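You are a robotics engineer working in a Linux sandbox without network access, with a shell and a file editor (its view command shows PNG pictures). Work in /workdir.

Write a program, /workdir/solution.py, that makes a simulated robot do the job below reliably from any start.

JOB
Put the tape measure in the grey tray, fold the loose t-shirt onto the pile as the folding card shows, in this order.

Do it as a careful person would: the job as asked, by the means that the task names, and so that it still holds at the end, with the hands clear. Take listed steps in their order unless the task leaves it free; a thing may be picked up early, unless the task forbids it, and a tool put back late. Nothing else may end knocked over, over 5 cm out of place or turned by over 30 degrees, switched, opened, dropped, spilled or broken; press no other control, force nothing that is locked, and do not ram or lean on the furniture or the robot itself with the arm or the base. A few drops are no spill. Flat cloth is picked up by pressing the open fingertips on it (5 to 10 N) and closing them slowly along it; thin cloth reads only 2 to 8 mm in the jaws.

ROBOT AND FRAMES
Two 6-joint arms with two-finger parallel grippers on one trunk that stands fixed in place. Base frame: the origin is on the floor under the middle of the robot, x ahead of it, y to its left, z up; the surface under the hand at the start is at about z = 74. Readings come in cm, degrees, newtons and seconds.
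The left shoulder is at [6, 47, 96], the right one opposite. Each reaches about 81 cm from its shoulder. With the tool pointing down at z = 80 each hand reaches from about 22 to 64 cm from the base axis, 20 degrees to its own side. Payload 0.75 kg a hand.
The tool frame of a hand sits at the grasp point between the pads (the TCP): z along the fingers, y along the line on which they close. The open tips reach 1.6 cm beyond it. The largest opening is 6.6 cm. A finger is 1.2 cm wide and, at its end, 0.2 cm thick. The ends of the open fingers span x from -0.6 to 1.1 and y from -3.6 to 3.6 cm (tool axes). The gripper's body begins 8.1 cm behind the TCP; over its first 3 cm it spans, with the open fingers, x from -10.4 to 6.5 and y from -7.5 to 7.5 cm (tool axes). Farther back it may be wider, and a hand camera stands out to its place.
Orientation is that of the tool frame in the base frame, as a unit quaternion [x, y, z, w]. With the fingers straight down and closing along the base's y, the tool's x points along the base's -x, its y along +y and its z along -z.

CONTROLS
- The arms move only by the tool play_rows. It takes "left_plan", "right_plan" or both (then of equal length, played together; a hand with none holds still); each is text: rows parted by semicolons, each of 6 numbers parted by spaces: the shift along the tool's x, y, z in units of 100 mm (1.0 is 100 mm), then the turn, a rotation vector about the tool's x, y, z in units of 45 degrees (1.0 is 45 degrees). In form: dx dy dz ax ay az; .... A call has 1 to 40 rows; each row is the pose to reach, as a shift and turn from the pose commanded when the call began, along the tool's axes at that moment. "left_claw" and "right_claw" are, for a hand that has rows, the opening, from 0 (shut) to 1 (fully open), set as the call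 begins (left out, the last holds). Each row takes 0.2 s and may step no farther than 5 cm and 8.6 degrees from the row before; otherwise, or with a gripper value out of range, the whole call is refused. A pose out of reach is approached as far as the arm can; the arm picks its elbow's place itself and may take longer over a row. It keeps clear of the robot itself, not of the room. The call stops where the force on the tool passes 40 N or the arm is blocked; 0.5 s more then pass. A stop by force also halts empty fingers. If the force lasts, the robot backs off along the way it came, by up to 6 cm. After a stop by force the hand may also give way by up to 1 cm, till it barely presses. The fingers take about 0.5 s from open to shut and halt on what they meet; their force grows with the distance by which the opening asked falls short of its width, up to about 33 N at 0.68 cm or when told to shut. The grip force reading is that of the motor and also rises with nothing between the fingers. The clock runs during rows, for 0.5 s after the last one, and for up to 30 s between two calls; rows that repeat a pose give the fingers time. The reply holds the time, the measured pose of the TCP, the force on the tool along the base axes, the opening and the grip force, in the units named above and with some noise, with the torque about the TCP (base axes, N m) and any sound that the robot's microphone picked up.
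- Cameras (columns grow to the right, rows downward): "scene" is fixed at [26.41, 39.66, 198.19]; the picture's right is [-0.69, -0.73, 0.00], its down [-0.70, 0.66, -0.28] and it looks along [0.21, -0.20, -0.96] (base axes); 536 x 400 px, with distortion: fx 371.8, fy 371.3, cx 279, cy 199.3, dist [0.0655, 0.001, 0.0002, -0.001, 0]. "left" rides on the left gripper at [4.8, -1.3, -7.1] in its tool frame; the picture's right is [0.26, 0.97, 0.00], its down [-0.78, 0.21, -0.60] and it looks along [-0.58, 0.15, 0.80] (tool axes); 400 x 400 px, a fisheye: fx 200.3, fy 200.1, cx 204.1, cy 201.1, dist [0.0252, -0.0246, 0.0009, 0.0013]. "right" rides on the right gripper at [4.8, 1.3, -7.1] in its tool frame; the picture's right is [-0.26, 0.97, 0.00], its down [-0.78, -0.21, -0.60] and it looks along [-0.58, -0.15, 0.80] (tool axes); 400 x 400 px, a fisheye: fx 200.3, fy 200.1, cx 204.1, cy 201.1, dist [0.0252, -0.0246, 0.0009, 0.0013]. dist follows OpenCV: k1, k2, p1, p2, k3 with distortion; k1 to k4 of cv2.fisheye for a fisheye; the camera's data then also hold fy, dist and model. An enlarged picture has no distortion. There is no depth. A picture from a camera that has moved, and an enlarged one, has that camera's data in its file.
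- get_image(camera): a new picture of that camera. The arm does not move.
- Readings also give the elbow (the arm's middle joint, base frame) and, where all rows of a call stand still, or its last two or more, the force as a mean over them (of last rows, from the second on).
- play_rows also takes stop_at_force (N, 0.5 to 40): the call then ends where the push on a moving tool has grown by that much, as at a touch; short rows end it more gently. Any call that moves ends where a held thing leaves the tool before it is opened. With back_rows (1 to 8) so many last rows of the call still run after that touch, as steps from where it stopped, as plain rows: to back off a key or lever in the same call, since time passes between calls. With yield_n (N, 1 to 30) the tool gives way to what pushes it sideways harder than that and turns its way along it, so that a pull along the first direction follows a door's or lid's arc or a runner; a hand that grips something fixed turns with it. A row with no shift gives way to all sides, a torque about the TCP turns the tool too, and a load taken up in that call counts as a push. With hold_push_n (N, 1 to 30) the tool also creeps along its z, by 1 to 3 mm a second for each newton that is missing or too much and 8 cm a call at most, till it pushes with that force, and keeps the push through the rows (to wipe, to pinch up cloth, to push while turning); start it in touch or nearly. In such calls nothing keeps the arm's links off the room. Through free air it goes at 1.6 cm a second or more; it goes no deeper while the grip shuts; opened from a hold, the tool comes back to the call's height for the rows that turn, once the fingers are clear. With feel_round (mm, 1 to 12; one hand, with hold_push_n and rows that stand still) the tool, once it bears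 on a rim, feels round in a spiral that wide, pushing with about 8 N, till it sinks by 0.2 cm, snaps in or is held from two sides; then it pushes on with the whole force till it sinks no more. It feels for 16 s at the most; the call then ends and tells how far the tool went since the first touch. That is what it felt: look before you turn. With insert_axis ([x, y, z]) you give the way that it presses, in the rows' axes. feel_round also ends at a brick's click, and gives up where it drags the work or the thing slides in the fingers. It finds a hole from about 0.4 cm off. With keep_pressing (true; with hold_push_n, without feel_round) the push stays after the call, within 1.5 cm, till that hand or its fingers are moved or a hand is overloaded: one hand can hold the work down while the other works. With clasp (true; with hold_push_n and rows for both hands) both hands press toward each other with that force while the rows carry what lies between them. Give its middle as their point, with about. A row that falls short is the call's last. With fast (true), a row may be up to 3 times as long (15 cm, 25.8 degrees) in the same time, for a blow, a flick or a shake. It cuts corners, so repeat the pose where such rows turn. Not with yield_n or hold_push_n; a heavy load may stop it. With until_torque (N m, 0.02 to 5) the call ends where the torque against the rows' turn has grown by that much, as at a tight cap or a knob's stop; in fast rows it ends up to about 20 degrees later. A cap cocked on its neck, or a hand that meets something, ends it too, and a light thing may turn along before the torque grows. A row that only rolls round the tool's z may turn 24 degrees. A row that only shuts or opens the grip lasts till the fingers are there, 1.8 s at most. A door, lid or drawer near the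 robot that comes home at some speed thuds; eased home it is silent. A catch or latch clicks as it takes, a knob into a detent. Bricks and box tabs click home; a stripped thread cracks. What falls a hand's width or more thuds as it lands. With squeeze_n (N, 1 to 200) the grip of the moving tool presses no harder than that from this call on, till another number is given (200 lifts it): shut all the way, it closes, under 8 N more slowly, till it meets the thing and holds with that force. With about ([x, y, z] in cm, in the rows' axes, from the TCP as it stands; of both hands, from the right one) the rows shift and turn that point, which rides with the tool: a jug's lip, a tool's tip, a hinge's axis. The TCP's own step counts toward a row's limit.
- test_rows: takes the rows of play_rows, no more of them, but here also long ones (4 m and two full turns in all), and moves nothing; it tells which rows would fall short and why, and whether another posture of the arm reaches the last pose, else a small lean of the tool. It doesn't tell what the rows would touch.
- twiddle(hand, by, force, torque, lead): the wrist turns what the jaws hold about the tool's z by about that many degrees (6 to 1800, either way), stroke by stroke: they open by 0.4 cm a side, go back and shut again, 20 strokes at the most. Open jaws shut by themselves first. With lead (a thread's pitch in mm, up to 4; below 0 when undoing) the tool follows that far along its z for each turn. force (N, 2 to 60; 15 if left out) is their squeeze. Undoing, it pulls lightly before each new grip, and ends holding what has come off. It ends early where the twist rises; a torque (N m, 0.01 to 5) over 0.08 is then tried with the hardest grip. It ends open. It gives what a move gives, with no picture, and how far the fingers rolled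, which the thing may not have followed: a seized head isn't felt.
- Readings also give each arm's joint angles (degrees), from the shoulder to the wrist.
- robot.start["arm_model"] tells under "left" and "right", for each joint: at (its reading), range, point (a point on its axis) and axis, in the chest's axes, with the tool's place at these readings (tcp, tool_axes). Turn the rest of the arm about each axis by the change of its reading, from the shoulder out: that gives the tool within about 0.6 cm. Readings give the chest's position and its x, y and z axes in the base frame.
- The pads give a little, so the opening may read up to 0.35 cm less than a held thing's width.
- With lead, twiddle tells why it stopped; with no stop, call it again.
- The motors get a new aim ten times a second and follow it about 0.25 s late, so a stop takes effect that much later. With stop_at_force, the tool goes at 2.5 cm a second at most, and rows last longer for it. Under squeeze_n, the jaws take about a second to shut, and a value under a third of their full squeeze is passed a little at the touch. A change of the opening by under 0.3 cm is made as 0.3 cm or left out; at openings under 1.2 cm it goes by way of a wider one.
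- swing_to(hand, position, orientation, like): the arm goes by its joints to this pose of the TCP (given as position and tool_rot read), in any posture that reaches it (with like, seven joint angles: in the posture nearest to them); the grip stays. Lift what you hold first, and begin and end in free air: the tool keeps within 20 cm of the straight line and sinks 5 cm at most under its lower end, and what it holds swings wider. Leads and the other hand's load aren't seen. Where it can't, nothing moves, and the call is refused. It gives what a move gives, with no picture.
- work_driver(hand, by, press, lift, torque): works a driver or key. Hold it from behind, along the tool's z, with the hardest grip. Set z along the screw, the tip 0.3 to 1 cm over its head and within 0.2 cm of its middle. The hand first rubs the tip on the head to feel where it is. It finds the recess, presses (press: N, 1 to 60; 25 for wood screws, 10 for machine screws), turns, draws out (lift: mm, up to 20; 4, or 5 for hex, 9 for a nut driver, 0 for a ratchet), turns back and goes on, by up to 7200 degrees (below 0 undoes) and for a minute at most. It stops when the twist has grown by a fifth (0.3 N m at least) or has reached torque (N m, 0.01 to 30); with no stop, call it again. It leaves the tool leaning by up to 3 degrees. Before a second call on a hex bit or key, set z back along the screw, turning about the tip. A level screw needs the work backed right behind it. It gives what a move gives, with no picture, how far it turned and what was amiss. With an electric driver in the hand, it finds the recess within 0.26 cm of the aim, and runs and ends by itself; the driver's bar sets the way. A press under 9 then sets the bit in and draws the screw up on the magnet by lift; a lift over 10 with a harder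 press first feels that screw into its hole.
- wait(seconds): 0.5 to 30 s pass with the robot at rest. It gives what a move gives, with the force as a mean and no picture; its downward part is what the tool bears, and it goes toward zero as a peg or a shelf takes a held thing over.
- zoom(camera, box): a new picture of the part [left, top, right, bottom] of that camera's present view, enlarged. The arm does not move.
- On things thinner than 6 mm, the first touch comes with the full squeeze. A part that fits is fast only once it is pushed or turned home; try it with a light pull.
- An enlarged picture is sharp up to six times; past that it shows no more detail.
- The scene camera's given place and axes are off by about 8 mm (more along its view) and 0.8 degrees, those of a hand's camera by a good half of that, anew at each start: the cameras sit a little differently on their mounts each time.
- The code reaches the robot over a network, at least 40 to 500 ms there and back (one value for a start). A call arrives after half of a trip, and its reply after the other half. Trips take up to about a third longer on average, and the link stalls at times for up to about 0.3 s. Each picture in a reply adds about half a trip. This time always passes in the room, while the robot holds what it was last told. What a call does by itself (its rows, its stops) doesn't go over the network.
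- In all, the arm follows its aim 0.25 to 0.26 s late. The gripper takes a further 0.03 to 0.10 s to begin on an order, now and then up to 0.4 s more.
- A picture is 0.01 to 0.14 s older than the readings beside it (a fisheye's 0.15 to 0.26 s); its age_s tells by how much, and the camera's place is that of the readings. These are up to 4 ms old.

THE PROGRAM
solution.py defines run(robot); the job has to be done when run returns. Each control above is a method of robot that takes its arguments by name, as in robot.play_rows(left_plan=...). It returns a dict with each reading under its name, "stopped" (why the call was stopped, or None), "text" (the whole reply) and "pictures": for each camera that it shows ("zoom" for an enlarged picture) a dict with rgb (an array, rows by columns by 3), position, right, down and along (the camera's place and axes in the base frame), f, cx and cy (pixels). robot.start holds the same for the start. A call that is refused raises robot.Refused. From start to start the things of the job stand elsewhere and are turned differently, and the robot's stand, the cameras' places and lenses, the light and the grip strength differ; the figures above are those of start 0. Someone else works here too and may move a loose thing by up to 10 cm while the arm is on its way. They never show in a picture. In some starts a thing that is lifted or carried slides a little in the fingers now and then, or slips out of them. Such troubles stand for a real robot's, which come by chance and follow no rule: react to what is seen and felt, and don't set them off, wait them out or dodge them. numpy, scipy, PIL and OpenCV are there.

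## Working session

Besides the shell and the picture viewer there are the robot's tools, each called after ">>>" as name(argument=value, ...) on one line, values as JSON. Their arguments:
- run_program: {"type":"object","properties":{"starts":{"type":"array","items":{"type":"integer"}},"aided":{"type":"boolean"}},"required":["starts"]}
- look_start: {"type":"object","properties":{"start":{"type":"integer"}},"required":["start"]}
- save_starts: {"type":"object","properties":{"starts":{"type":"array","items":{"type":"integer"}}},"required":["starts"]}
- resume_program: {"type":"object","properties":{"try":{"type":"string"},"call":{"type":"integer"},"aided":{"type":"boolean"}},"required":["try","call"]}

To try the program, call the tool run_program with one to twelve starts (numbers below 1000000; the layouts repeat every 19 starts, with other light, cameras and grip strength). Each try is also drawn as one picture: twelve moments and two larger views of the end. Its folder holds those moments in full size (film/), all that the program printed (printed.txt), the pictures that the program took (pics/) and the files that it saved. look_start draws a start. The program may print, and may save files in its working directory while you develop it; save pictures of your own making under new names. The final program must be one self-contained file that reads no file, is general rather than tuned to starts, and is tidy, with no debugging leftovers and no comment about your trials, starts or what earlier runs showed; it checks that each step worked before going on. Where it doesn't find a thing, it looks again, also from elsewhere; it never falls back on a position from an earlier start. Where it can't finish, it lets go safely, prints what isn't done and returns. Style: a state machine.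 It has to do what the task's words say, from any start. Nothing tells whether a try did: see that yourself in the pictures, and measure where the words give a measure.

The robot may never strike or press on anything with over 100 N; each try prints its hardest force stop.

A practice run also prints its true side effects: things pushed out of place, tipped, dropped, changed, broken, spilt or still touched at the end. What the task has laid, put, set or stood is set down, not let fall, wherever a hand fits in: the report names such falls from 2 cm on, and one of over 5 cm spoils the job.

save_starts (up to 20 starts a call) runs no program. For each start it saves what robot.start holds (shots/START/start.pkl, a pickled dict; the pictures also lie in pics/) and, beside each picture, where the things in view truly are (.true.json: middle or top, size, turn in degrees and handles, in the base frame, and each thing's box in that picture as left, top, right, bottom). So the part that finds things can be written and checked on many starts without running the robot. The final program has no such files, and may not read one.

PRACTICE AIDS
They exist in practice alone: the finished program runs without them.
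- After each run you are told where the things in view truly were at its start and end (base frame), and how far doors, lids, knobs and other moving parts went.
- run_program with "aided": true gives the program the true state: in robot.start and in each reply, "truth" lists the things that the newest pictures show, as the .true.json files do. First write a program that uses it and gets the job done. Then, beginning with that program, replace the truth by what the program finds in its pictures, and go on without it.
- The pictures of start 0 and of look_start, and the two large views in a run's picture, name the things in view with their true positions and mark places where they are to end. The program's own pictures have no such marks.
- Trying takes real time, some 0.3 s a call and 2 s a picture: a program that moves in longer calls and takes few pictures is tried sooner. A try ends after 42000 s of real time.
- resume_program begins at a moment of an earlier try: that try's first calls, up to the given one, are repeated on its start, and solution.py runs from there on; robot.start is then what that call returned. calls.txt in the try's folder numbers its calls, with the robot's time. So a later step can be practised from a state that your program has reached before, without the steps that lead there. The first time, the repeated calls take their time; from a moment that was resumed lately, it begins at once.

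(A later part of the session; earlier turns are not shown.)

View /tmp/m.png

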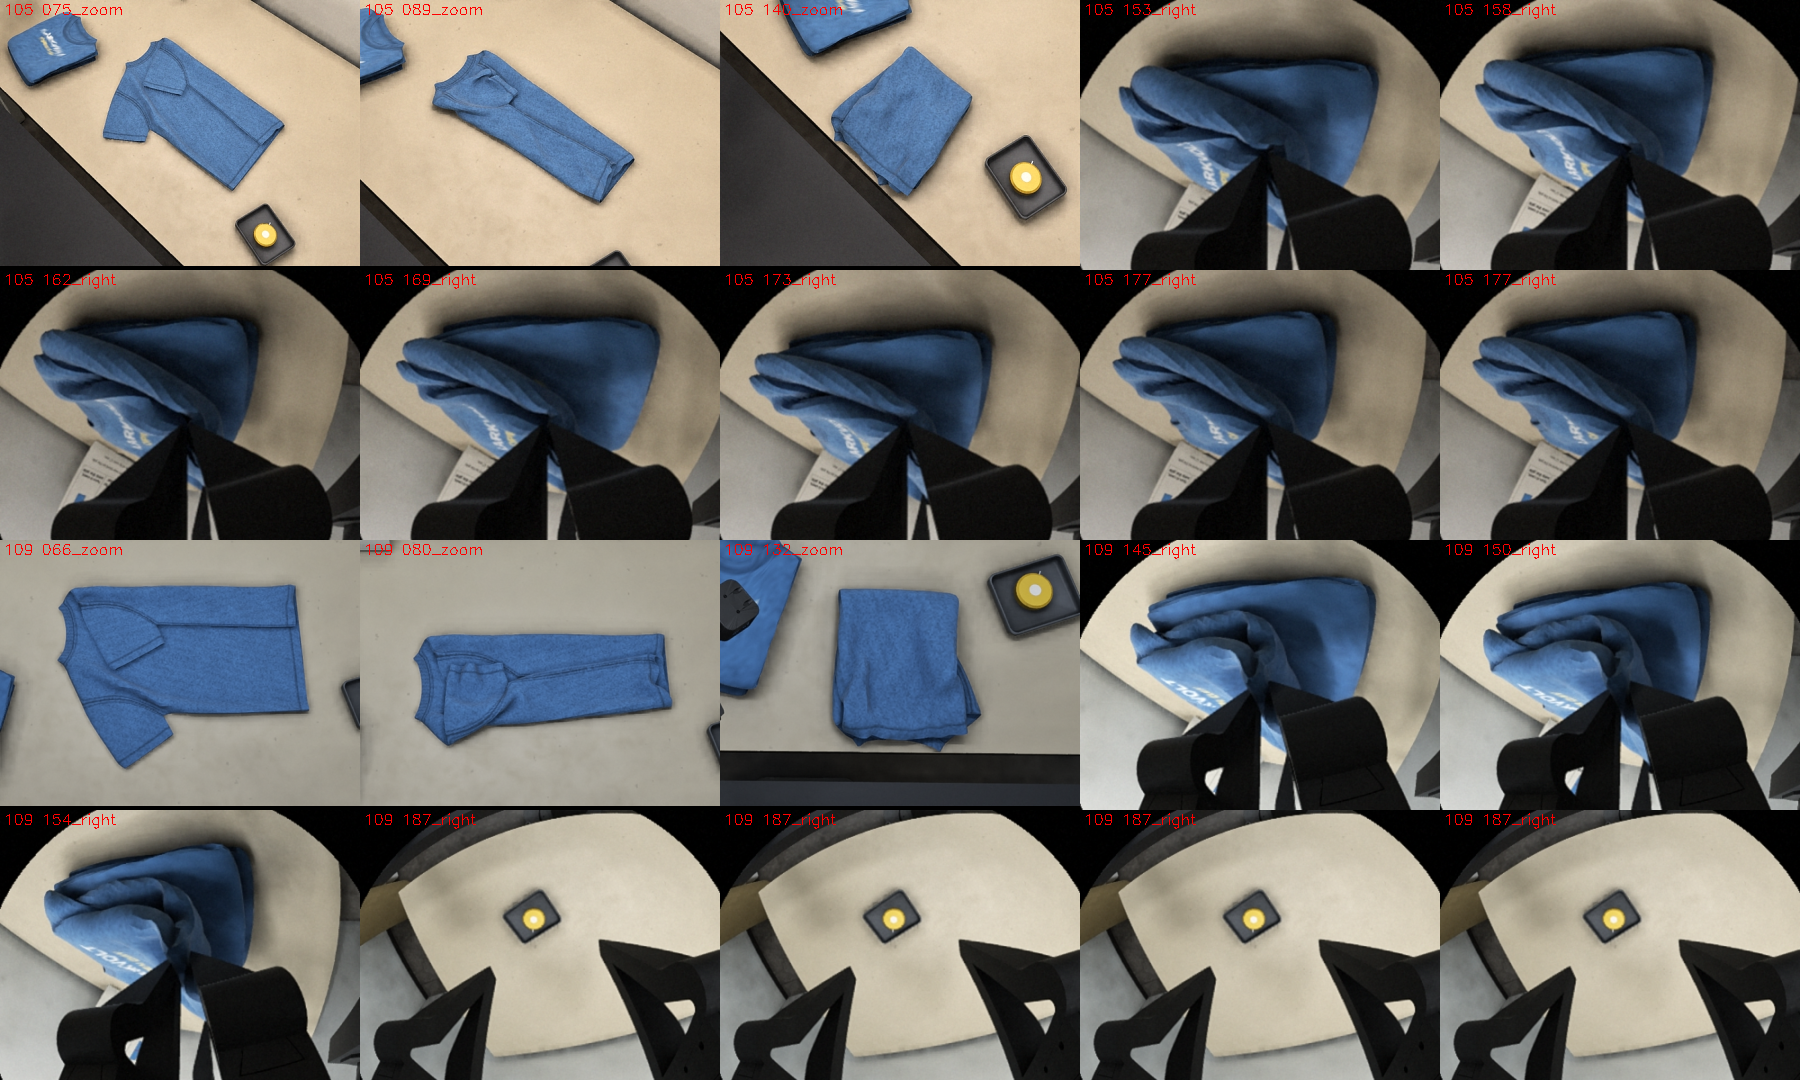

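View /tmp/m2.png

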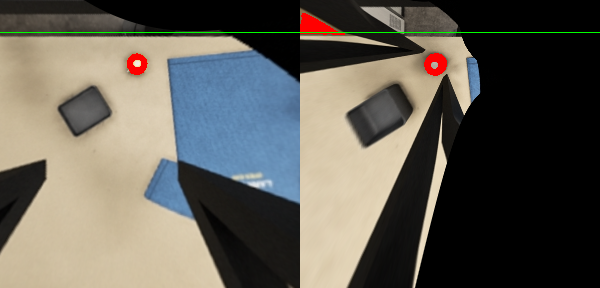

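```bash
cd /workdir; grep -n "def find_tape" -A45 src/c_vision.py; grep -n "HEM_SPREAD\|SLACK" -n src/*.py; cat /tmp/tp.py
```

```text
89:def find_tape(picture):
90-    plan = Plan(picture, TABLE + TAPE_HEIGHT / 2)
91-    for patch in plan.patches(ndimage.binary_opening(plan.yellow, disc(1)), 7, 36):
92-        hull = cv2.convexHull(plan.places[patch].astype(np.float32))[:, 0]
93-        patch = ndimage.binary_opening(plan.mask(hull), disc(6))
94-        if patch.any():
95-            frame, length, width = plan.box(patch)
96-            if width > 0.72 * TAPE_WIDTH and length < 1.5 * TAPE_WIDTH:
97-                return frame.origin
98-    return None
99-
100-
101-def find_tray(picture):
102-    plan = Plan(picture, TABLE + TRAY_HEIGHT / 2)
103-    for patch in plan.patches(ndimage.binary_closing(plan.grey, disc(1)), 70, 170):
104-        patch = ndimage.binary_opening(patch, disc(4))
105-        if patch.any():
106-            frame, length, width = plan.box(patch)
107-            if abs(vec(length, width) - TRAY_SIZE - 0.8).max() < 2.0:
108-                return frame
109-    return None
110-
111-
112-def shirt_edge(plan, shirt, within):
113-    """The edge points of cloth near the outline of the spread shirt."""
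114-    points = plan.edge(sum(plan.patches(plan.cloth, 20, 3000), np.zeros(plan.cloth.shape)) > 0)
115-    return points[distance_to_outline(points, shirt.polygon(whole_shirt())) < within]
116-
117-
118-def find_spread_shirt(picture):
119-    """The frame of the spread shirt: at the middle of the hem, heading for the collar."""
120-    plan = Plan(picture, FLAT_CLOTH)
121-    cloth = sum(plan.patches(plan.cloth, 150, 3000), np.zeros(plan.cloth.shape)) > 0
122-    votes = np.where(cloth, 1, np.where(plan.hidden, 0, -1)).astype(np.float32)
123-    votes = np.pad(votes[::plan.PER_CM, ::plan.PER_CM], 32)
124-    best = None
125-    for heading in range(-180, 180, 10):
126-        frame = Frame(vec(32, 32, 0) - toward(heading) * SHIRT_LENGTH / 2, heading)
127-        corners = np.round(frame.polygon(whole_shirt())[:, ::-1]).astype(np.int32)
128-        inside = cv2.fillPoly(np.zeros((65, 65), np.uint8), [corners], 1) > 0
129-        pattern = 2.0 * inside - ndimage.binary_dilation(inside, disc(3))
130-        scores = cv2.matchTemplate(votes, pattern.astype(np.float32), cv2.TM_CCORR)
131-        cell = np.unravel_index(scores.argmax(), scores.shape)
132-        if best is None or scores.max() > best[0]:
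133-            best = scores.max(), Frame(frame.origin[:2] - 32 + cell + plan.CORNER, heading)
134-    points = shirt_edge(plan, best[1], 4)
src/d_job.py:16:    SLACK = {"left": 3.15, "right": 1.9}
src/d_job.py:20:    HEM_SPREAD, HEM_SHORT = {"left": 0.6, "right": 1.8}, 1.0
src/d_job.py:370:            crease = np.clip(width - beyond, width / 2 - 1.2, width / 2 + 1.2) + self.SLACK[h]
src/d_job.py:401:        grips = {h: shirt.local(arms.tip(h)) + (0, -SIDE[h] * self.HEM_SPREAD[h]) for h in HANDS}
exec(open('/workdir/dev/replay.py').read())
ims=[]
for run,ns in (('038',range(103,115)),('026',[91,92,93,94,95,96,97,98,100,101,102])):
  for n in ns:
    T=Try(run,n); T.calibrate(); fs=[f for f in T.files[9:] if 'right' in f][:3]; out=[n]
    for f in fs:
        pic=T.pic(f); plan=Plan(pic,TABLE+.9); b,y,l=colours(plan.rgb); ok=~plan.hidden&~plan.cloth&~plan.grey
        p=find_tape(pic); ys=y[ok&(y<.3)]
        out.append(f'| {None if p is None else np.round(p[:2],1)} tab {np.percentile(ys,[50,97])} top {np.percentile(y[y>.2],[30,80]) if (y>.2).any() else 0}')
    print(*out[:3])
```

```bash
cd /workdir; cat src/d_job.py
```

```text
# --------------------------------------------------------------------- job

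class Job:
    """The state machine: each state does one step and returns the next state."""

    # The hands' poses over the shirt's middle for calibrating: ahead, aside, heading, slope, roll.
    VIEWS = [(-10, 12, 0, 0, 0), (-4, 14, -120, 0, 0), (-3, 12, -90, 45, -90), (-3, 12, -80, 45, 90)]
    # The right hand's places and headings for looking at the tape measure and the tray.
    SURVEYS = [((40, -22, 107), 0), ((38, -14, 104), 40), ((44, -30, 104), -15)]

    # The strip is narrower at the hem than at the shoulders, so that the hem stays hidden in the end.
    STRIP_WIDTHS = 13.3, 18.3
    STRIP_PLACE = Frame(vec(64.3, -0.5), 180)
    # Cloth that the near side's fold takes up, at the sleeve and at the hem.
    SLACK = {"left": 3.15, "right": 1.9}
    # On the way over, the cuff is turned and drawn toward the collar by so much, to make the sleeve lie flat.
    TWIST, PULL = {"left": -65, "right": 0}, {"left": 1.0, "right": 0.0}
    # The hem is drawn wider by so much, less on the side that unrolls more, and laid so far short of the neck.
    HEM_SPREAD, HEM_SHORT = {"left": 0.6, "right": 1.8}, 1.0
    # The hem's way over: share of the way, height, and the hands' slope and roll.
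    HEM_WAY = [(0.13, 7.5, 48, 25), (0.3, 13, 56, 55), (0.5, 16, 60, 90),
               (0.72, 15, 62, 120), (0.92, 11, 64, 152), (1, 7.5, 64, 172), (1, 4.2, 64, 178)]
    # The hands take the packet's fold so far inside its corners, and lean apart by so much.
    PACKET_INSET, LEAN = 3.5, 28
    # The fold's way down onto the pile: how far it is still ahead and up, as shares of the packet's length,
    # and the hands' slope and lean. Leaning further apart draws the hanging end in and keeps its flaps shut.
    DESCENT = [(0.98, 1.13, -20, 55), (0.95, 0.98, -18, 55), (0.64, 0.83, -8, 55),
               (0.35, 0.58, -8, 49), (0.14, 0.28, -20, 34), (0.07, 0.17, -23, LEAN)]
    # The packet is laid so far beyond its place, and pulled back in these stages.
    BEYOND = 3.0, 1.3, 0.0
    # It is steered so far to the left of the pile's middle, since it settles to the right when it is let go.
    SETTLING = 0.2

    def __init__(self, robot):
        self.arms = Arms(robot)
        self.eye = Eye(self.arms)
        self.tries = Counter()
        self.undone = {"tape": "the tape measure is not in the tray",
                       "shirt": "the t-shirt does not lie neatly folded on the pile"}
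        self.tape = self.tray = None
        self.pile = self.home = None  # where the pile is, and where it belongs
        self.shirt = self.expected = None  # the shirt as last seen, and as the last step should have left it
        self.aim = self.grip_aside = self.approach = None  # for laying the packet on the pile

    def run(self):
        state = self.calibrate
        while state is not None:
            try:
                state = self.enter(state)
            except (GiveUp, self.arms.robot.Refused) as reason:
                print(f"Stopped in {state.__name__}: {reason}")
                state = None if self.tries["set_down"] > 1 else self.set_down
        print("Not done: " + "; ".join(self.undone.values()) if self.undone else "Done.")

    def enter(self, state):
        self.tries[state.__name__] += 1
        if self.tries[state.__name__] > 6 and state != self.inspect_shirt:
            raise GiveUp("it keeps failing")
        return state()

    # ---- handling cloth

    def holding(self, hands=HANDS, least=0.07):
        return all(least < self.arms.opening(h) < 2.0 for h in hands)

    def hover(self, poses, opening, clearance=0.8):
        """Bring the open hands down from above to just short of their poses."""
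        arms = self.arms
        arms.travel({h: (tip + UP * 7, tool) for h, (tip, tool) in poses.items()}, opening=opening)
        for height, step in ((clearance + 1.5, 3.0), (clearance, 1.0)):
            arms.play({h: [(tip + UP * height, tool)] for h, (tip, tool) in poses.items()}, step=step)

    def press(self, hands, **push):
        """Press the fingertips down; a jolt may end that early, so it is tried twice."""
        return self.arms.stay(hands, 6, **push) or self.arms.stay(hands, 6, **push)

    def astride(self, hand, edge, inward, opening, bite, tilt, roll=90, lean=0):
        """A pose with one fingertip bite inside the cloth's edge and the other outside, lower by tilt."""
        tip = edge + toward(inward) * (bite - opening / 2) + UP * np.sin(np.radians(tilt)) * opening / 2
        return self.arms.level(hand, tip, inward, tilt, roll, lean)

    def gather(self, hands):
        """Close the fingers along the cloth while they press on it; a jolt lifts them, so they then press anew."""
        arms = self.arms
        push = dict(hold_push_n=7, insert_axis=arms.downward(hands))
        for _ in range(3):
            if self.press(hands, **push) and arms.stay(hands, opening=0, **push):
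                return
        arms.stay(hands, opening=0)

    def pinch(self, poses, openings, least):
        """Pinch up the cloth at these poses; a hand that gets too little tries again."""
        arms = self.arms
        for _ in range(3):
            self.hover(poses, [openings[h] for h in poses])
            self.gather(poses)
            self.note("closed")
            poses = {h: pose for h, pose in poses.items() if not self.holding([h], least)}
            if not poses:
                return True
            arms.stay(poses, opening=[openings[h] for h in poses])
            arms.shift({h: UP * 8 for h in poses}, step=3.0)
        return False

    def scoop(self, edges, headings, rolls, slope=45, opening=3.0, depth=3.0):
        """Slide one finger of each hand so deep under an edge, along its heading, and close."""
        arms, starts, ends = self.arms, {}, {}
        for h, edge in edges.items():
            tool = pointing(headings[h], slope, rolls[h])
            finger = tool.apply([0, opening / 2 + 0.1, 0])
            middle = edge + finger * np.sign(finger[2])
            ends[h], tool = arms.reaching(h, middle + toward(headings[h]) * depth, tool)
            starts[h] = middle - toward(headings[h]) * 1.8, tool
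        self.hover(starts, opening, 0.4)
        return (self.press(edges, hold_push_n=5)
                and arms.play({h: [(at(end, arms.tip(h)[2]), arms.rotation(h))] for h, end in ends.items()},
                              step=1.0, hold_push_n=5)
                and arms.stay(edges, opening=0) and self.holding())

    def let_go(self, outward, opening=1.8, distance=4.5, rise=2.0):
        """Open a little, draw the fingers out along those headings and lift the hands."""
        arms = self.arms
        arms.stay(outward, opening=opening)
        arms.move({h: [(arms.tip(h) + toward(heading) * distance + UP * height, arms.rotation(h))
                       for height in (rise, 9)] for h, heading in outward.items()}, step=3.0)

    def put_back(self, poses, state):
        """Take what the hands hold back to where they gripped it, and let it go."""
        self.arms.move({h: [(tip + UP * 0.8, tool)] for h, (tip, tool) in poses.items()}, step=2.0)
        self.arms.stay(poses, opening=4.0)
        self.arms.shift({h: UP * 8 for h in poses}, step=3.0)
        return state

    def slide(self, start, goal, spots, height, push, opening=5.0, detour=0.0):
        """Press on spots of a thing that lies in the frame start and slide it to goal; returns where it got."""
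        arms, pivot = self.arms, np.mean(list(spots.values()), 0)
        swing = wrap(goal.heading - start.heading)
        shares = np.linspace(0, 1, 4 + int(abs(swing) / 10))
        frames = []
        for u in shares:
            middle = start.point(*pivot) * (1 - u) + goal.point(*pivot) * u + detour * np.sin(np.pi * u)
            heading = start.heading + swing * u
            frames.append(Frame(middle - Frame(UP, heading).point(*pivot), heading))
        ways = {}
        for h, spot in spots.items():
            reaches = np.array([frame.point(*spot) - arms.shoulder[h] for frame in frames])
            strain = np.clip(np.linalg.norm(reaches[:, :2], axis=1) - 56, 0.01, None)
            across = heading_of(reaches.T) + 90 - swing * shares
            closing = np.average(across, weights=strain) + swing * shares
            ways[h] = [arms.level(h, frame.point(*spot, height), c) for frame, c in zip(frames, closing)]
        self.hover({h: way[0] for h, way in ways.items()}, opening)
        if self.press(spots, hold_push_n=push):
            arms.play({h: [(at(tip, arms.tip(h)[2]), tool) for tip, tool in way[1:]] for h, way in ways.items()},
                      step=1.7, swing=6, hold_push_n=push)
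        self.note("slid")
        reached = min(frames, key=lambda frame: sum(np.linalg.norm(frame.point(*spot) - at(arms.tip(h), TABLE))
                                                    for h, spot in spots.items()))
        arms.shift({h: UP * 8 for h in spots}, step=3.0)
        return reached

    def rolling(self, tips, headings, slope, motion):
        """For each hand, the roll to grip with and the sense that turns the cloth over toward motion."""
        senses = {h: np.sign(toward(headings[h]) @ toward(motion + 90)) for h in HANDS}
        return {h: self.arms.first_roll(h, tips[h], headings[h], slope, senses[h]) for h in HANDS}, senses

    def carry(self, ways, step=3.0, exactly=False):
        """Take both hands through their poses; a second move makes up for the joints' lag."""
        arms = self.arms
        ways = {h: arms.unwound(h, [arms.reaching(h, *pose) for pose in ways[h]]) for h in HANDS}
        if not arms.play(ways, step=step, swing=12, fast=True):
            gaps = sum(np.linalg.norm([tip - arms.tip(h) for tip, _ in ways[h]], axis=1) for h in HANDS)
            if not arms.play({h: way[gaps.argmin():] for h, way in ways.items()}, step=2.0):
                raise GiveUp("the hands are held up")
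        if exactly:
            arms.play({h: way[-1:] for h, way in ways.items()}, step=1.5)

    def pile_outline(self):
        return self.pile.polygon(rectangle(PILE_LENGTH + 2, PILE_WIDTH + 1.5))

    # ---- getting ready

    def calibrate(self):
        """Look at the spread shirt with every camera, to learn how cameras and arms are off."""
        self.see_spread_shirt()
        shots = [("scene", self.eye.latest, None)]
        middle = self.shirt.point(SHIRT_LENGTH / 2, 0, 14)
        for ahead, aside, heading, slope, roll in self.VIEWS:
            self.arms.travel({h: (middle + vec(ahead, side * aside, 0), pointing(side * heading, slope, side * roll))
                              for h, side in SIDE.items()})
            self.arms.stay(HANDS)
            shots += [(h, *self.eye.shot(h)) for h in HANDS]
        return self.take_tape if self.eye.calibrate(self.shirt, shots) else self.calibrate

    # ---- the tape measure

    def see_tape_and_tray(self):
        tape = tray = None
        for tip, heading in self.SURVEYS:
            self.arms.travel({"right": (vec(*tip), pointing(heading))}, opening=OPEN)
            picture = self.eye.from_hand("right")
            tape, tray = find_tape(picture) if tape is None else tape, tray or find_tray(picture)
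            if tape is not None and tray:
                break
        corner = area(22, 66, -46, 2)
        self.tape = self.eye.find("the tape measure", find_tape, corner) if tape is None else tape
        self.tray = tray or self.eye.find("the tray", find_tray, corner)

    def tape_is_in_tray(self):
        self.see_tape_and_tray()
        return (abs(self.tray.local(self.tape)) < (vec(*TRAY_SIZE) - TAPE_WIDTH) / 2 + 0.4).all()

    def take_tape(self):
        arms = self.arms
        if self.tape_is_in_tray():
            del self.undone["tape"]
            return self.spread_face_down
        tool = pointing(wrap(2 * (heading_of(self.tray.origin - self.tape) - 40)) / 2 + 40)
        self.hover({"right": arms.reaching("right", self.tape + UP * 2, tool)}, OPEN)
        near = find_tape(self.eye.from_hand("right"))
        self.note("near", near, self.tape)
        if near is None or np.linalg.norm(near - self.tape) > 1.5:
            return self.back_off(self.take_tape)
        arms.move({"right": [(near + UP * 0.6, tool)]}, step=0.8, stop_at_force=12)
        if arms.tip("right")[2] > TABLE + 1.5:
            return self.back_off(self.take_tape)
        arms.stay(["right"], opening=0)
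        if not self.has_tape():
            return self.back_off(self.take_tape)
        return self.put_tape

    def has_tape(self):
        return abs(self.arms.opening("right") - TAPE_WIDTH) < 0.6

    def back_off(self, state):
        self.arms.stay(["right"], opening=OPEN)
        self.arms.shift({"right": UP * 9})
        return state

    def put_tape(self):
        """Carry the tape just above the tray's rim and set it down inside."""
        arms = self.arms
        grip, tool = arms.tip("right"), arms.rotation("right")
        heading = heading_of(tool.apply([-1, 0, 0]))
        turned = pointing(heading + wrap(2 * (self.tray.heading + 90 - heading)) / 2)
        carry, floor = grip[2] + TRAY_HEIGHT + 1.3, grip[2] + TRAY_FLOOR
        arms.move({"right": [(at(grip, carry), tool)]}, step=1.5)
        arms.move({"right": [(at(grip, carry), tool), (at(self.tray.origin, carry), turned)]}, step=2.5)
        self.note("carried")
        if not self.has_tape():
            return self.back_off(self.take_tape)
        arms.move({"right": [(at(self.tray.origin, carry - 0.9), turned)]}, step=1.0)
        arms.move({"right": [(at(self.tray.origin, floor), turned)]}, step=0.8, stop_at_force=10)
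        self.note("lowered", floor)
        if arms.tip("right")[2] > floor + 1.0 and self.has_tape():
            arms.move({"right": [(at(self.tray.origin, carry), turned), (at(grip, carry), tool)]}, step=2.5)
            arms.move({"right": [(grip, tool)]}, step=1.0)
        arms.stay(["right"], opening=TAPE_WIDTH + 1.0)
        arms.shift({"right": UP * 9})
        return self.take_tape

    # ---- the shirt

    def see_spread_shirt(self):
        def finder(picture):
            shirt = find_spread_shirt(picture)
            pile = shirt and find_block(picture, PILE_LEVEL, 300, 700, [shirt.polygon(whole_shirt())])
            return pile and (Cloth(shirt, whole_shirt, (), 0.3), Frame(pile[0].origin, wrap(4 * pile[0].heading) / 4))

        self.shirt, self.pile = self.eye.find("the shirt or the pile", finder, area(22, 74, -18, 62))

    def see_shirt(self, guess):
        (x0, y0), (x1, y1) = guess.outline().min(0) - 4, guess.outline().max(0) + 4
        self.shirt = self.eye.find("the shirt, lying as it should,",
                                   lambda picture: guess.found_in(picture, [self.pile_outline()]), area(x0, x1, y0, y1))
        self.note("seen", self.shirt.origin, self.shirt.heading, self.shirt.sizes)

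    def inspect_shirt(self):
        """See whether the last step has worked; the shirt's form and place decide the next one."""
< truncated lines 280-337 >
...59, 4.5), (63, 2.5))], step=3.2)
        self.note("laid")
        self.let_go({"left": 60, "right": -90}, 2.0, 3.0, 3.0)
        self.expected = Cloth(Frame(vec(58, y - 21.5), 92), one_side_in, vec(*self.STRIP_WIDTHS) / 2, 0.6)
        return self.inspect_shirt

    def fold_near_side(self):
        """Fold the other side in, by its cuff and its corner of the hem."""
        shirt = self.expected = self.shirt

        def corner(outward):
            reach = shirt.edge @ outward
            return shirt.edge[reach > reach.max() - 0.3].mean(0)

        opening, slants = 4.5, {"left": 0, "right": 40}
        headings = {"left": shirt.heading - 158, "right": shirt.heading}
        edges = {"left": shirt.point(*corner((0.25, 0.97)) + (1.5, -2.4)),
                 "right": shirt.point(*corner((-0.7, 0.7)) + (0, -0.4))}
        rolls, senses = self.rolling(edges, headings, 40, shirt.heading - 90)
        poses = {h: self.astride(h, edges[h], headings[h] - slants[h], opening, bite, tilt, rolls[h])
                 for h, bite, tilt in (("left", 2.4, 2), ("right", 3.0, 4))}
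        if not self.pinch(poses, dict.fromkeys(HANDS, opening), 0.15):
            return self.put_back(poses, self.inspect_shirt)
        grips, inward = {h: shirt.local(poses[h][0]) for h in HANDS}, {"left": 0.5, "right": 3.0}
        self.note("pinched", grips)
        self.carry({h: [(shirt.point(*grips[h] - (0, inward[h] * share), height),
                         pointing(headings[h], slope, rolls[h] + senses[h] * slants[h]))
                        for share, height, slope in ((0.35, 3.5, 15), (1, 5, 40))] for h in HANDS}, step=2.0)
        if not self.holding():
            return self.put_back(poses, self.inspect_shirt)
        ways = {h: [] for h in HANDS}
        for h, (s, t) in grips.items():
            width, beyond = (np.interp(s, (0, SHIRT_LENGTH), ends) for ends in (self.STRIP_WIDTHS, shirt.sizes))
            crease = np.clip(width - beyond, width / 2 - 1.2, width / 2 + 1.2) + self.SLACK[h]
            radius = t - crease
            for u in np.arange(2, 9) / 8:
                height = max(0.75 * radius * np.sin(np.pi * u), 5.0 - 2.6 * u)
                reach = min(crease + radius * np.cos(np.pi * u), t - inward[h])
                roll = rolls[h] + senses[h] * (slants[h] + (172 - slants[h]) * u)
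                ways[h].append((shirt.point(s + u * self.PULL[h], reach, height),
                                pointing(headings[h] + u * self.TWIST[h], 40, roll)))
        self.carry(ways)
        self.note("folded")
        self.let_go({h: headings[h] + self.TWIST[h] + 180 for h in HANDS})
        self.expected = Cloth(shirt, strip, (*self.STRIP_WIDTHS, SHIRT_LENGTH - 1.5), 1.1)
        return self.inspect_shirt

    def swing_strip(self):
        """Turn the strip so that it lies between the hands with the collar nearest."""
        spots, detour = {"left": (29, -4.5), "right": (10, 3.5)}, vec(0, self.lane() - 3.6, 0)
        if self.shirt.is_near(self.STRIP_PLACE, 10, 45):
            detour *= 0
        self.expected = self.shirt.moved(self.slide(self.shirt, self.STRIP_PLACE, spots, 0.8, 4, detour=detour))
        return self.inspect_shirt

    def fold_hem(self):
        """Take the hem by its corners and fold it up to the collar."""
        arms = self.arms
        shirt = self.expected = self.shirt
        edges = {h: shirt.point(3.5, -SIDE[h] * crossing(shirt.edge, (3.5, 0), -90 * SIDE[h])) for h in HANDS}
        headings = {h: shirt.heading - 180 - 70 * SIDE[h] for h in HANDS}
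        rolls, senses = self.rolling(edges, headings, 45, shirt.heading)
        gripped = self.scoop(edges, headings, rolls)
        self.note("scooped")
        grips = {h: shirt.local(arms.tip(h)) + (0, -SIDE[h] * self.HEM_SPREAD[h]) for h in HANDS}
        if gripped:
            arms.move({h: [(shirt.point(*grips[h], 4), arms.rotation(h))] for h in HANDS}, step=2.0)
        if not (gripped and self.holding()):
            arms.move({h: [(shirt.point(*grips[h], 2), arms.rotation(h))] for h in HANDS}, step=2.0)
            self.let_go({h: headings[h] + 180 for h in HANDS}, 3.0)
            return self.inspect_shirt
        length, ways = shirt.sizes[2], {h: [] for h in HANDS}
        for h, (s, t) in grips.items():
            way = length - self.HEM_SHORT - 2 * s
            for share, height, slope, roll in self.HEM_WAY:
                heading = headings[h] - SIDE[h] * 40 * share
                ways[h].append((shirt.point(s + way * share, t, height),
                                pointing(heading, slope, rolls[h] + senses[h] * roll)))
        self.carry(ways, exactly=True)
        self.note("folded")
        self.let_go({h: shirt.heading - 110 * SIDE[h] for h in HANDS})
        self.expected = Cloth(Frame(shirt.point(length - 10.4, 0), shirt.heading), packet, (20.5, 18.0), 1.6)
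        return self.inspect_shirt

    def shift_packet(self):
        """Slide the folded shirt aside, to make room for the pile."""
        reached = self.slide(self.shirt, self.packet_place(), {"right": (-4, 0)}, 1.2, 5, OPEN)
        self.expected = self.shirt.moved(reached)
        return self.inspect_shirt

    # ---- the pile

    def see_pile(self, level, leave_out=()):
        """Look for the pile near where it was left, first from above."""
        def finder(picture):
            return find_block(picture, level, 300, 900, leave_out, near)

        near = self.pile.origin
        frame, points = finder(self.eye.from_above("left", near)) or self.eye.find("the pile", finder, around(near, 19))
        heading = self.pile.heading + wrap(4 * (frame.heading - self.pile.heading)) / 4
        self.pile = fit_outline(points, packet, Frame(frame.origin, heading), (21.5, 19))[0]
        self.note("pile", self.pile.origin, self.pile.heading)

    def fetch_pile(self):
        """Slide the pile next to the folded shirt, where both hands reach it."""
        beside = self.shirt.polygon(packet(21.5, 19.5))
        self.see_pile(PILE_LEVEL, [beside])
        self.home = self.home or self.pile
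        goal = Frame(vec(41.5, beside[:, 1].max() + 13.5), -17)
        if self.pile.is_near(goal, 1.6 + 0.2 * self.tries["fetch_pile"], 5 + self.tries["fetch_pile"]):
            return self.lift_packet
        self.undone["pile"] = "the pile is not back in its place"
        self.pile = self.slide(self.pile, goal, {"left": (1, 0)}, PILE_HEIGHT, 9, OPEN)
        return self.fetch_pile

    def carry_packet(self, stations, step, exactly=False):
        """Take the packet's fold through stations: (frame, s, height, the hands' slope and lean)."""
        self.carry({h: [self.arms.level(h, frame.point(s, -SIDE[h] * self.grip_aside, height), frame.heading,
                                        slope, -90 * SIDE[h], -lean)
                        for frame, s, height, slope, lean in stations] for h in HANDS}, step, exactly)

    def lift_packet(self):
        """Take the folded shirt by its fold; hanging from there, it can be laid down the other way up."""
        self.see_shirt(self.shirt)
        shirt = self.expected = self.shirt
        sides = [crossing(shirt.edge, (3 - shirt.sizes[0] / 2, 0), heading) for heading in (90, -90)]
        middle, self.grip_aside = (sides[0] - sides[1]) / 2, np.mean(sides) - self.PACKET_INSET
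        end = -np.mean([crossing(shirt.edge, (0, middle + side * self.grip_aside), 180) for side in (-1, 1)])
        fold, opening, tilt = Frame(shirt.point(end, middle), shirt.heading), 5.0, 12
        poses = {h: self.astride(h, fold.point(0, -SIDE[h] * self.grip_aside), fold.heading, opening, 3.2, tilt,
                                 -90 * SIDE[h], -self.LEAN) for h in HANDS}
        if not self.pinch(poses, dict.fromkeys(HANDS, opening), 0.25):
            return self.put_back(poses, self.inspect_shirt)
        self.note("pinched", end, self.grip_aside)
        self.carry_packet([(fold, 2.5, 4, tilt, self.LEAN), (fold, 5, 8, tilt / 3, self.LEAN)], 2.6)
        if not self.holding():
            return self.put_back(poses, self.inspect_shirt)
        self.approach = [(fold, 9, 16, 0, 38), (fold, 10, PILE_HEIGHT + shirt.sizes[0] + 3.5, 0, 55)]
        self.aim = Frame(self.pile.point(1.3 - shirt.sizes[0] / 2, 0), self.pile.heading + 180)
        return self.lay_packet

    def station(self, stage, beyond=BEYOND[0], heading=None):
        """The fold's station at a stage of its way down onto the pile."""
        (ahead, up, slope, lean), length = stage, self.shirt.sizes[0]
        return (Frame(self.aim.origin, self.aim.heading if heading is None else heading),
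                -beyond - (length - 0.6) * ahead, PILE_HEIGHT + 2.2 + (length - 1.7) * up, slope, lean)

    def lay_packet(self):
        """Draw the hanging shirt onto the pile, collar first, but keep its fold clear of the pile."""
        first, *others = map(self.station, self.DESCENT)
        self.carry_packet(self.approach + [first], 4.0, exactly=True)
        self.note("over")
        self.carry_packet(others, 3.5, exactly=True)
        self.note("laid")
        return self.align_packet

    def see_sides(self, beyond):
        """How far the laid shirt reaches to the left and the right: with its shoulders, and with any part."""
        pictures = {h: self.eye.placed(h, *self.eye.shot(h)) for h in HANDS}
        across = Frame(self.pile.point(8 + beyond, 0), self.pile.heading)
        sides = [vec(*(find_side(pictures[h], across, SIDE[h], above) for h in HANDS))
                 for above in (PILE_HEIGHT + 0.6, -2)]
        self.note("shoulders", np.ravel(sides))
        return sides

    def askew(self, shoulders):
        """By what angle the laid shirt lies to the left of the pile's middle."""
        left, right = shoulders
        return np.degrees(np.nan_to_num((left - right) / 2 - self.SETTLING) / (self.shirt.sizes[0] - 2))

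    def align_packet(self):
        """Pull the shirt into its place, steering it to the pile's middle; if a flap hangs down, lay it anew."""
        square = self.pile.heading + 180
        shoulders, widest = self.see_sides(self.BEYOND[0])
        for begin, end in zip(self.BEYOND, self.BEYOND[1:]):
            steered = np.clip(self.aim.heading - 1.2 * self.askew(shoulders), square - 8, square + 8)
            self.carry_packet([self.station(self.DESCENT[-1], begin + (end - begin) * u,
                                            np.interp(u, (0, 0.6), (self.aim.heading, steered)))
                               for u in (0.3, 0.65, 1)], 0.6, exactly=True)
            self.aim = Frame(self.aim.origin, steered)
            self.note("steered", steered - square)
            shoulders, widest = self.see_sides(end)
        flaps = widest > np.fmax(shoulders + 0.5, PILE_WIDTH / 2 + 1.3)
        if flaps.any() and self.holding() and self.tries["lay_packet"] < 2:
            self.approach = [self.station(stage, 0) for stage in self.DESCENT[-2:0:-1]]
            self.aim = Frame(self.aim.origin, square + flaps @ (-2, 2))
            return self.lay_packet
        self.carry_packet([self.station((0, 0, -25, self.LEAN), 0)], 1.5)
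        self.note("lowered")
        self.let_go(dict.fromkeys(HANDS, self.aim.heading), 3.0, 3.0, 1.8)
        return self.check_stack if np.isfinite(shoulders).any() else self.inspect_shirt

    def check_stack(self):
        """Look down on the pile: nothing of the shirt may reach far over its edges."""
        self.eye.step_aside(around(self.pile.origin, 12), ["right"])
        for turned in (20, -10):
            picture = self.eye.from_above("left", self.pile.origin, turned)
            block = find_block(picture, PILE_HEIGHT + 1.2, 300, 900, near=self.pile.origin)
            if block is not None:
                beyond = abs(self.pile.local(block[1]) - (PILE_OFFSET, 0)) - vec(PILE_LENGTH, PILE_WIDTH) / 2
                self.note("beyond", beyond.max(0))
                if (beyond < (3.0, 2.0)).all():
                    del self.undone["shirt"]
                    break
        return self.return_pile

    def return_pile(self):
        self.see_pile(STACK_LEVEL)
        way, swing = self.pile.local(self.home.origin), wrap(self.home.heading - self.pile.heading)
        if np.linalg.norm(way) < 1.6 + 0.3 * self.tries["return_pile"] and abs(swing) < 15:
            self.undone.pop("pile", None)
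            return self.finish
        self.push_pile(way, swing)
        return self.return_pile

    def push_pile(self, way, swing):
        """Push the pile by the foot of one side, with open fingers, as far along way as that side allows."""
        arms, start = self.arms, self.pile
        slant = heading_of(way) - swing / 2
        normal = 90 * round(slant / 90)
        depth, breadth = np.roll(vec(PILE_LENGTH, PILE_WIDTH) / 2, round(normal / 90))
        slant, length = np.clip(slant - normal, -28, 28), max(np.linalg.norm(way), abs(swing) / 8)
        offset = -(PILE_DRAG ** 2 * np.radians(swing) / length / np.cos(np.radians(slant))
                   + depth * np.tan(np.radians(slant)))
        spot = Frame(vec(PILE_OFFSET, 0), normal).point(-depth - 0.8, np.clip(offset, 5 - breadth, breadth - 5))
        way = toward(start.heading + normal + slant + swing / 2) * length

        def pose(share, roll, back=0.0, height=1.2):
            frame = Frame(start.origin + way * share, start.heading + swing * share)
            tip = frame.point(*spot[:2], height) - toward(frame.heading + normal) * back
            tool = pointing(frame.heading + normal, 15, roll)
            return arms.reaching("left", tip, tool, tool.apply([0, 1, 0]))

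        roll = 180 if abs(arms.angles("left", *pose(0.5, 0))[5]) > 130 else 0
        self.hover({"left": pose(0, roll, 3.2)}, OPEN, 0.0)
        arms.play({"left": [pose(share, roll) for share in np.linspace(0, 1, 5)]}, step=1.7)
        self.note("pushed")
        arms.play({"left": [pose(1, roll, 3), pose(1, roll, 4, 12)]}, step=3.0)
        self.pile = Frame(start.origin + way, start.heading + swing)

    # ---- ending

    def finish(self):
        """Check that the tape measure is still in the tray, and take the hands clear of everything."""
        if not self.tape_is_in_tray():
            self.undone["tape"] = "the tape measure is not in the tray"
        self.eye.step_aside(area(22, 74, -40, 62))

    def set_down(self):
        """The job cannot go on: lower what the hands hold, let go, and see to the pile."""
        arms = self.arms
        hands = [h for h in HANDS if arms.shut[h]]
        for _ in range(3):
            if hands and max(arms.tip(h)[2] for h in hands) > TABLE + 2.5:
                arms.move({h: [(at(arms.tip(h), TABLE + 1.5), arms.rotation(h))] for h in hands},
                          step=1.0, stop_at_force=12)
        arms.stay(HANDS, opening=OPEN)
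        arms.shift({h: UP * max(TABLE + 20 - arms.tip(h)[2], 0) for h in HANDS})
        return self.return_pile if "pile" in self.undone and not self.tries["return_pile"] else None
```

```bash
cd /workdir; sed -n 1,100p src/c_vision.py; grep -n "def find\b" -A32 src/c_vision.py src/b_arms.py | head -70
```

```text
# ------------------------------------------------------------------ vision

def project(camera, points):
    """Pixel positions of points in a picture."""
    x, y, z = np.moveaxis((np.asarray(points, float) - camera["position"]) @ camera_axes(camera).T, -1, 0)
    k = camera.get("dist")
    if camera.get("model") == "fisheye":
        radius = np.hypot(x, y) + 1e-9
        angle = np.arctan2(radius, z)
        scale = angle * np.polyval([k[3], k[2], k[1], k[0], 1], angle ** 2) / radius
        u, v = x * scale, y * scale
    else:
        u, v = x / z, y / z
        if k is not None:
            r2 = u * u + v * v
            scale = np.polyval([k[4], k[1], k[0], 1], r2)
            u, v = (u * scale + 2 * k[2] * u * v + k[3] * (r2 + 2 * u * u),
                    v * scale + k[2] * (r2 + 2 * v * v) + 2 * k[3] * u * v)
    return np.stack([camera["cx"] + camera["f"] * u,
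                     camera["cy"] + camera.get("fy", camera["f"]) * v], -1)


def remounted(camera, error):
    """The camera, shifted by error[:3] and turned by error[3:]."""
    rotation = Rotation.from_rotvec(error[3:], degrees=True)
    axes = {axis: rotation.apply(camera[axis]) for axis in ("right", "down", "along")}
    return {**camera, **axes, "position": camera["position"] + error[:3]}


def camera_axes(camera):
    return np.array([camera[axis] for axis in ("right", "down", "along")], float)


def colours(rgb):
    """Blueness, yellowness and brightness of each pixel."""
    red, green, blue = np.moveaxis(cv2.GaussianBlur(rgb.astype(np.float32), (0, 0), 0.7), 2, 0)
    total = red + green + blue
    return ((blue - red) / (total + 30), (np.minimum(red, 1.3 * green) - blue) / (total + 30),
            total / 3)


def disc(radius):
    return cv2.getStructuringElement(cv2.MORPH_ELLIPSE, (2 * radius + 1,) * 2).astype(bool)


class Plan:
    """A picture laid out as seen from straight above, true for things at height z."""

    CORNER, SIZE, PER_CM = vec(14, -52), (72, 128), 4

    def __init__(self, picture, z):
        cells = np.stack(np.meshgrid(*(np.arange(n * self.PER_CM) for n in self.SIZE), indexing="ij"), -1)
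        self.places = self.CORNER + cells / self.PER_CM
        points = np.dstack([self.places, np.full(cells.shape[:2], z)])
        pixels, rays = project(picture, points), points - picture["position"]
        rows, columns = picture["rgb"].shape[:2]
        seen = ((pixels > 1) & (pixels < (columns - 2, rows - 2))).all(2)
        seen &= rays @ picture["along"] > 0.45 * np.linalg.norm(rays, axis=2)
        self.rgb = cv2.remap(picture["rgb"], pixels.astype(np.float32), None, cv2.INTER_LINEAR)
        blue, yellow, light = colours(self.rgb)
        table_light = np.percentile(light[seen], 70) if seen.any() else 0
        self.yellow = seen & (yellow > 0.17)
        self.cloth = ndimage.binary_opening(seen & (blue > 0.1), disc(1))
        self.grey = seen & (light < 0.62 * table_light) & ~self.cloth & ~self.yellow
        self.hidden = ~seen | ndimage.binary_opening(self.grey & (light < 0.4 * table_light), disc(3))

    def mask(self, polygon):
        corners = np.round((polygon - self.CORNER)[:, ::-1] * self.PER_CM).astype(np.int32)
        return cv2.fillPoly(np.zeros(self.cloth.shape, np.uint8), [corners], 1) > 0

    def patches(self, mask, least, most):
        """The filled connected parts of a mask with an area in that range, largest first."""
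        labels, count = ndimage.label(ndimage.binary_fill_holes(mask))
        areas = np.bincount(labels.ravel())[1:] / self.PER_CM ** 2
        return [labels == 1 + i for i in np.argsort(-areas) if least < areas[i] < most]

    def edge(self, patch, unknown=False):
        """The points of a patch's outline that are in plain view."""
        rim = ndimage.binary_dilation(patch) & ~ndimage.binary_erosion(patch)
        return self.places[rim & ~ndimage.binary_dilation(self.hidden | unknown, disc(3))][::3]

    def box(self, patch):
        """The smallest rectangle round a patch: frame (along its length), length, width."""
        centre, (a, b), angle = cv2.minAreaRect(self.places[patch].astype(np.float32))
        return Frame(centre, angle if a >= b else angle + 90), max(a, b), min(a, b)


def find_tape(picture):
    plan = Plan(picture, TABLE + TAPE_HEIGHT / 2)
    for patch in plan.patches(ndimage.binary_opening(plan.yellow, disc(1)), 7, 36):
        hull = cv2.convexHull(plan.places[patch].astype(np.float32))[:, 0]
        patch = ndimage.binary_opening(plan.mask(hull), disc(6))
        if patch.any():
            frame, length, width = plan.box(patch)
            if width > 0.72 * TAPE_WIDTH and length < 1.5 * TAPE_WIDTH:
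                return frame.origin
    return None


src/c_vision.py:276:    def find(self, what, finder, points):
src/c_vision.py-277-        """What finder makes of the first picture of the points that is good enough."""
src/c_vision.py-278-        for picture in self.views(points):
src/c_vision.py-279-            found = finder(picture)
src/c_vision.py-280-            if found is not None:
src/c_vision.py-281-                return found
src/c_vision.py-282-        raise GiveUp(f"{what} was not found")
src/c_vision.py-283-
src/c_vision.py-284-    def calibrate(self, shirt, shots):
src/c_vision.py-285-        """Fit the errors of the arms and the cameras so that all shots show one and the same shirt.
src/c_vision.py-286-
src/c_vision.py-287-        A shot is (camera's name, picture, arm's reading). A fit that leaves any shot out is not kept.
src/c_vision.py-288-        """
src/c_vision.py-289-        likely = np.r_[3, 3, 3, [0.8] * 6, [0.9, 0.4, 0.5, 3, 1.3, 3, 0.5, 0.5, 0.25, *[0.4] * 6] * 2]
src/c_vision.py-290-
src/c_vision.py-291-        def adopt(x):
src/c_vision.py-292-            self.mount_error["scene"] = x[3:9]
src/c_vision.py-293-            for h, part in zip(HANDS, x[9:].reshape(2, -1)):
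src/c_vision.py-294-                self.arms.joint_error[h], self.arms.offset[h], self.mount_error[h] = np.split(part, [6, 9])
src/c_vision.py-295-            return Frame(shirt.origin[:2] + x[:2], shirt.heading + x[2])
src/c_vision.py-296-
src/c_vision.py-297-        def rays(shot, frame, within):
src/c_vision.py-298-            picture = self.placed(*shot)
src/c_vision.py-299-            points = shirt_edge(Plan(picture, FLAT_CLOTH), frame, within)
src/c_vision.py-300-            offsets = np.c_[points, np.full(len(points), FLAT_CLOTH)] - picture["position"]
src/c_vision.py-301-            offsets = offsets[-offsets[:, 2] > 0.4 * np.linalg.norm(offsets, axis=1)]
src/c_vision.py-302-            return offsets[::1 + len(offsets) // 150] @ camera_axes(picture).T
src/c_vision.py-303-
src/c_vision.py-304-        def misses(x):
src/c_vision.py-305-            outline, result = adopt(x).polygon(whole_shirt()), []
src/c_vision.py-306-            for shot, own_rays in zip(shots, all_rays):
src/c_vision.py-307-                picture = self.placed(*shot)
src/c_vision.py-308-                place, ways = picture["position"], own_rays @ camera_axes(picture)
```

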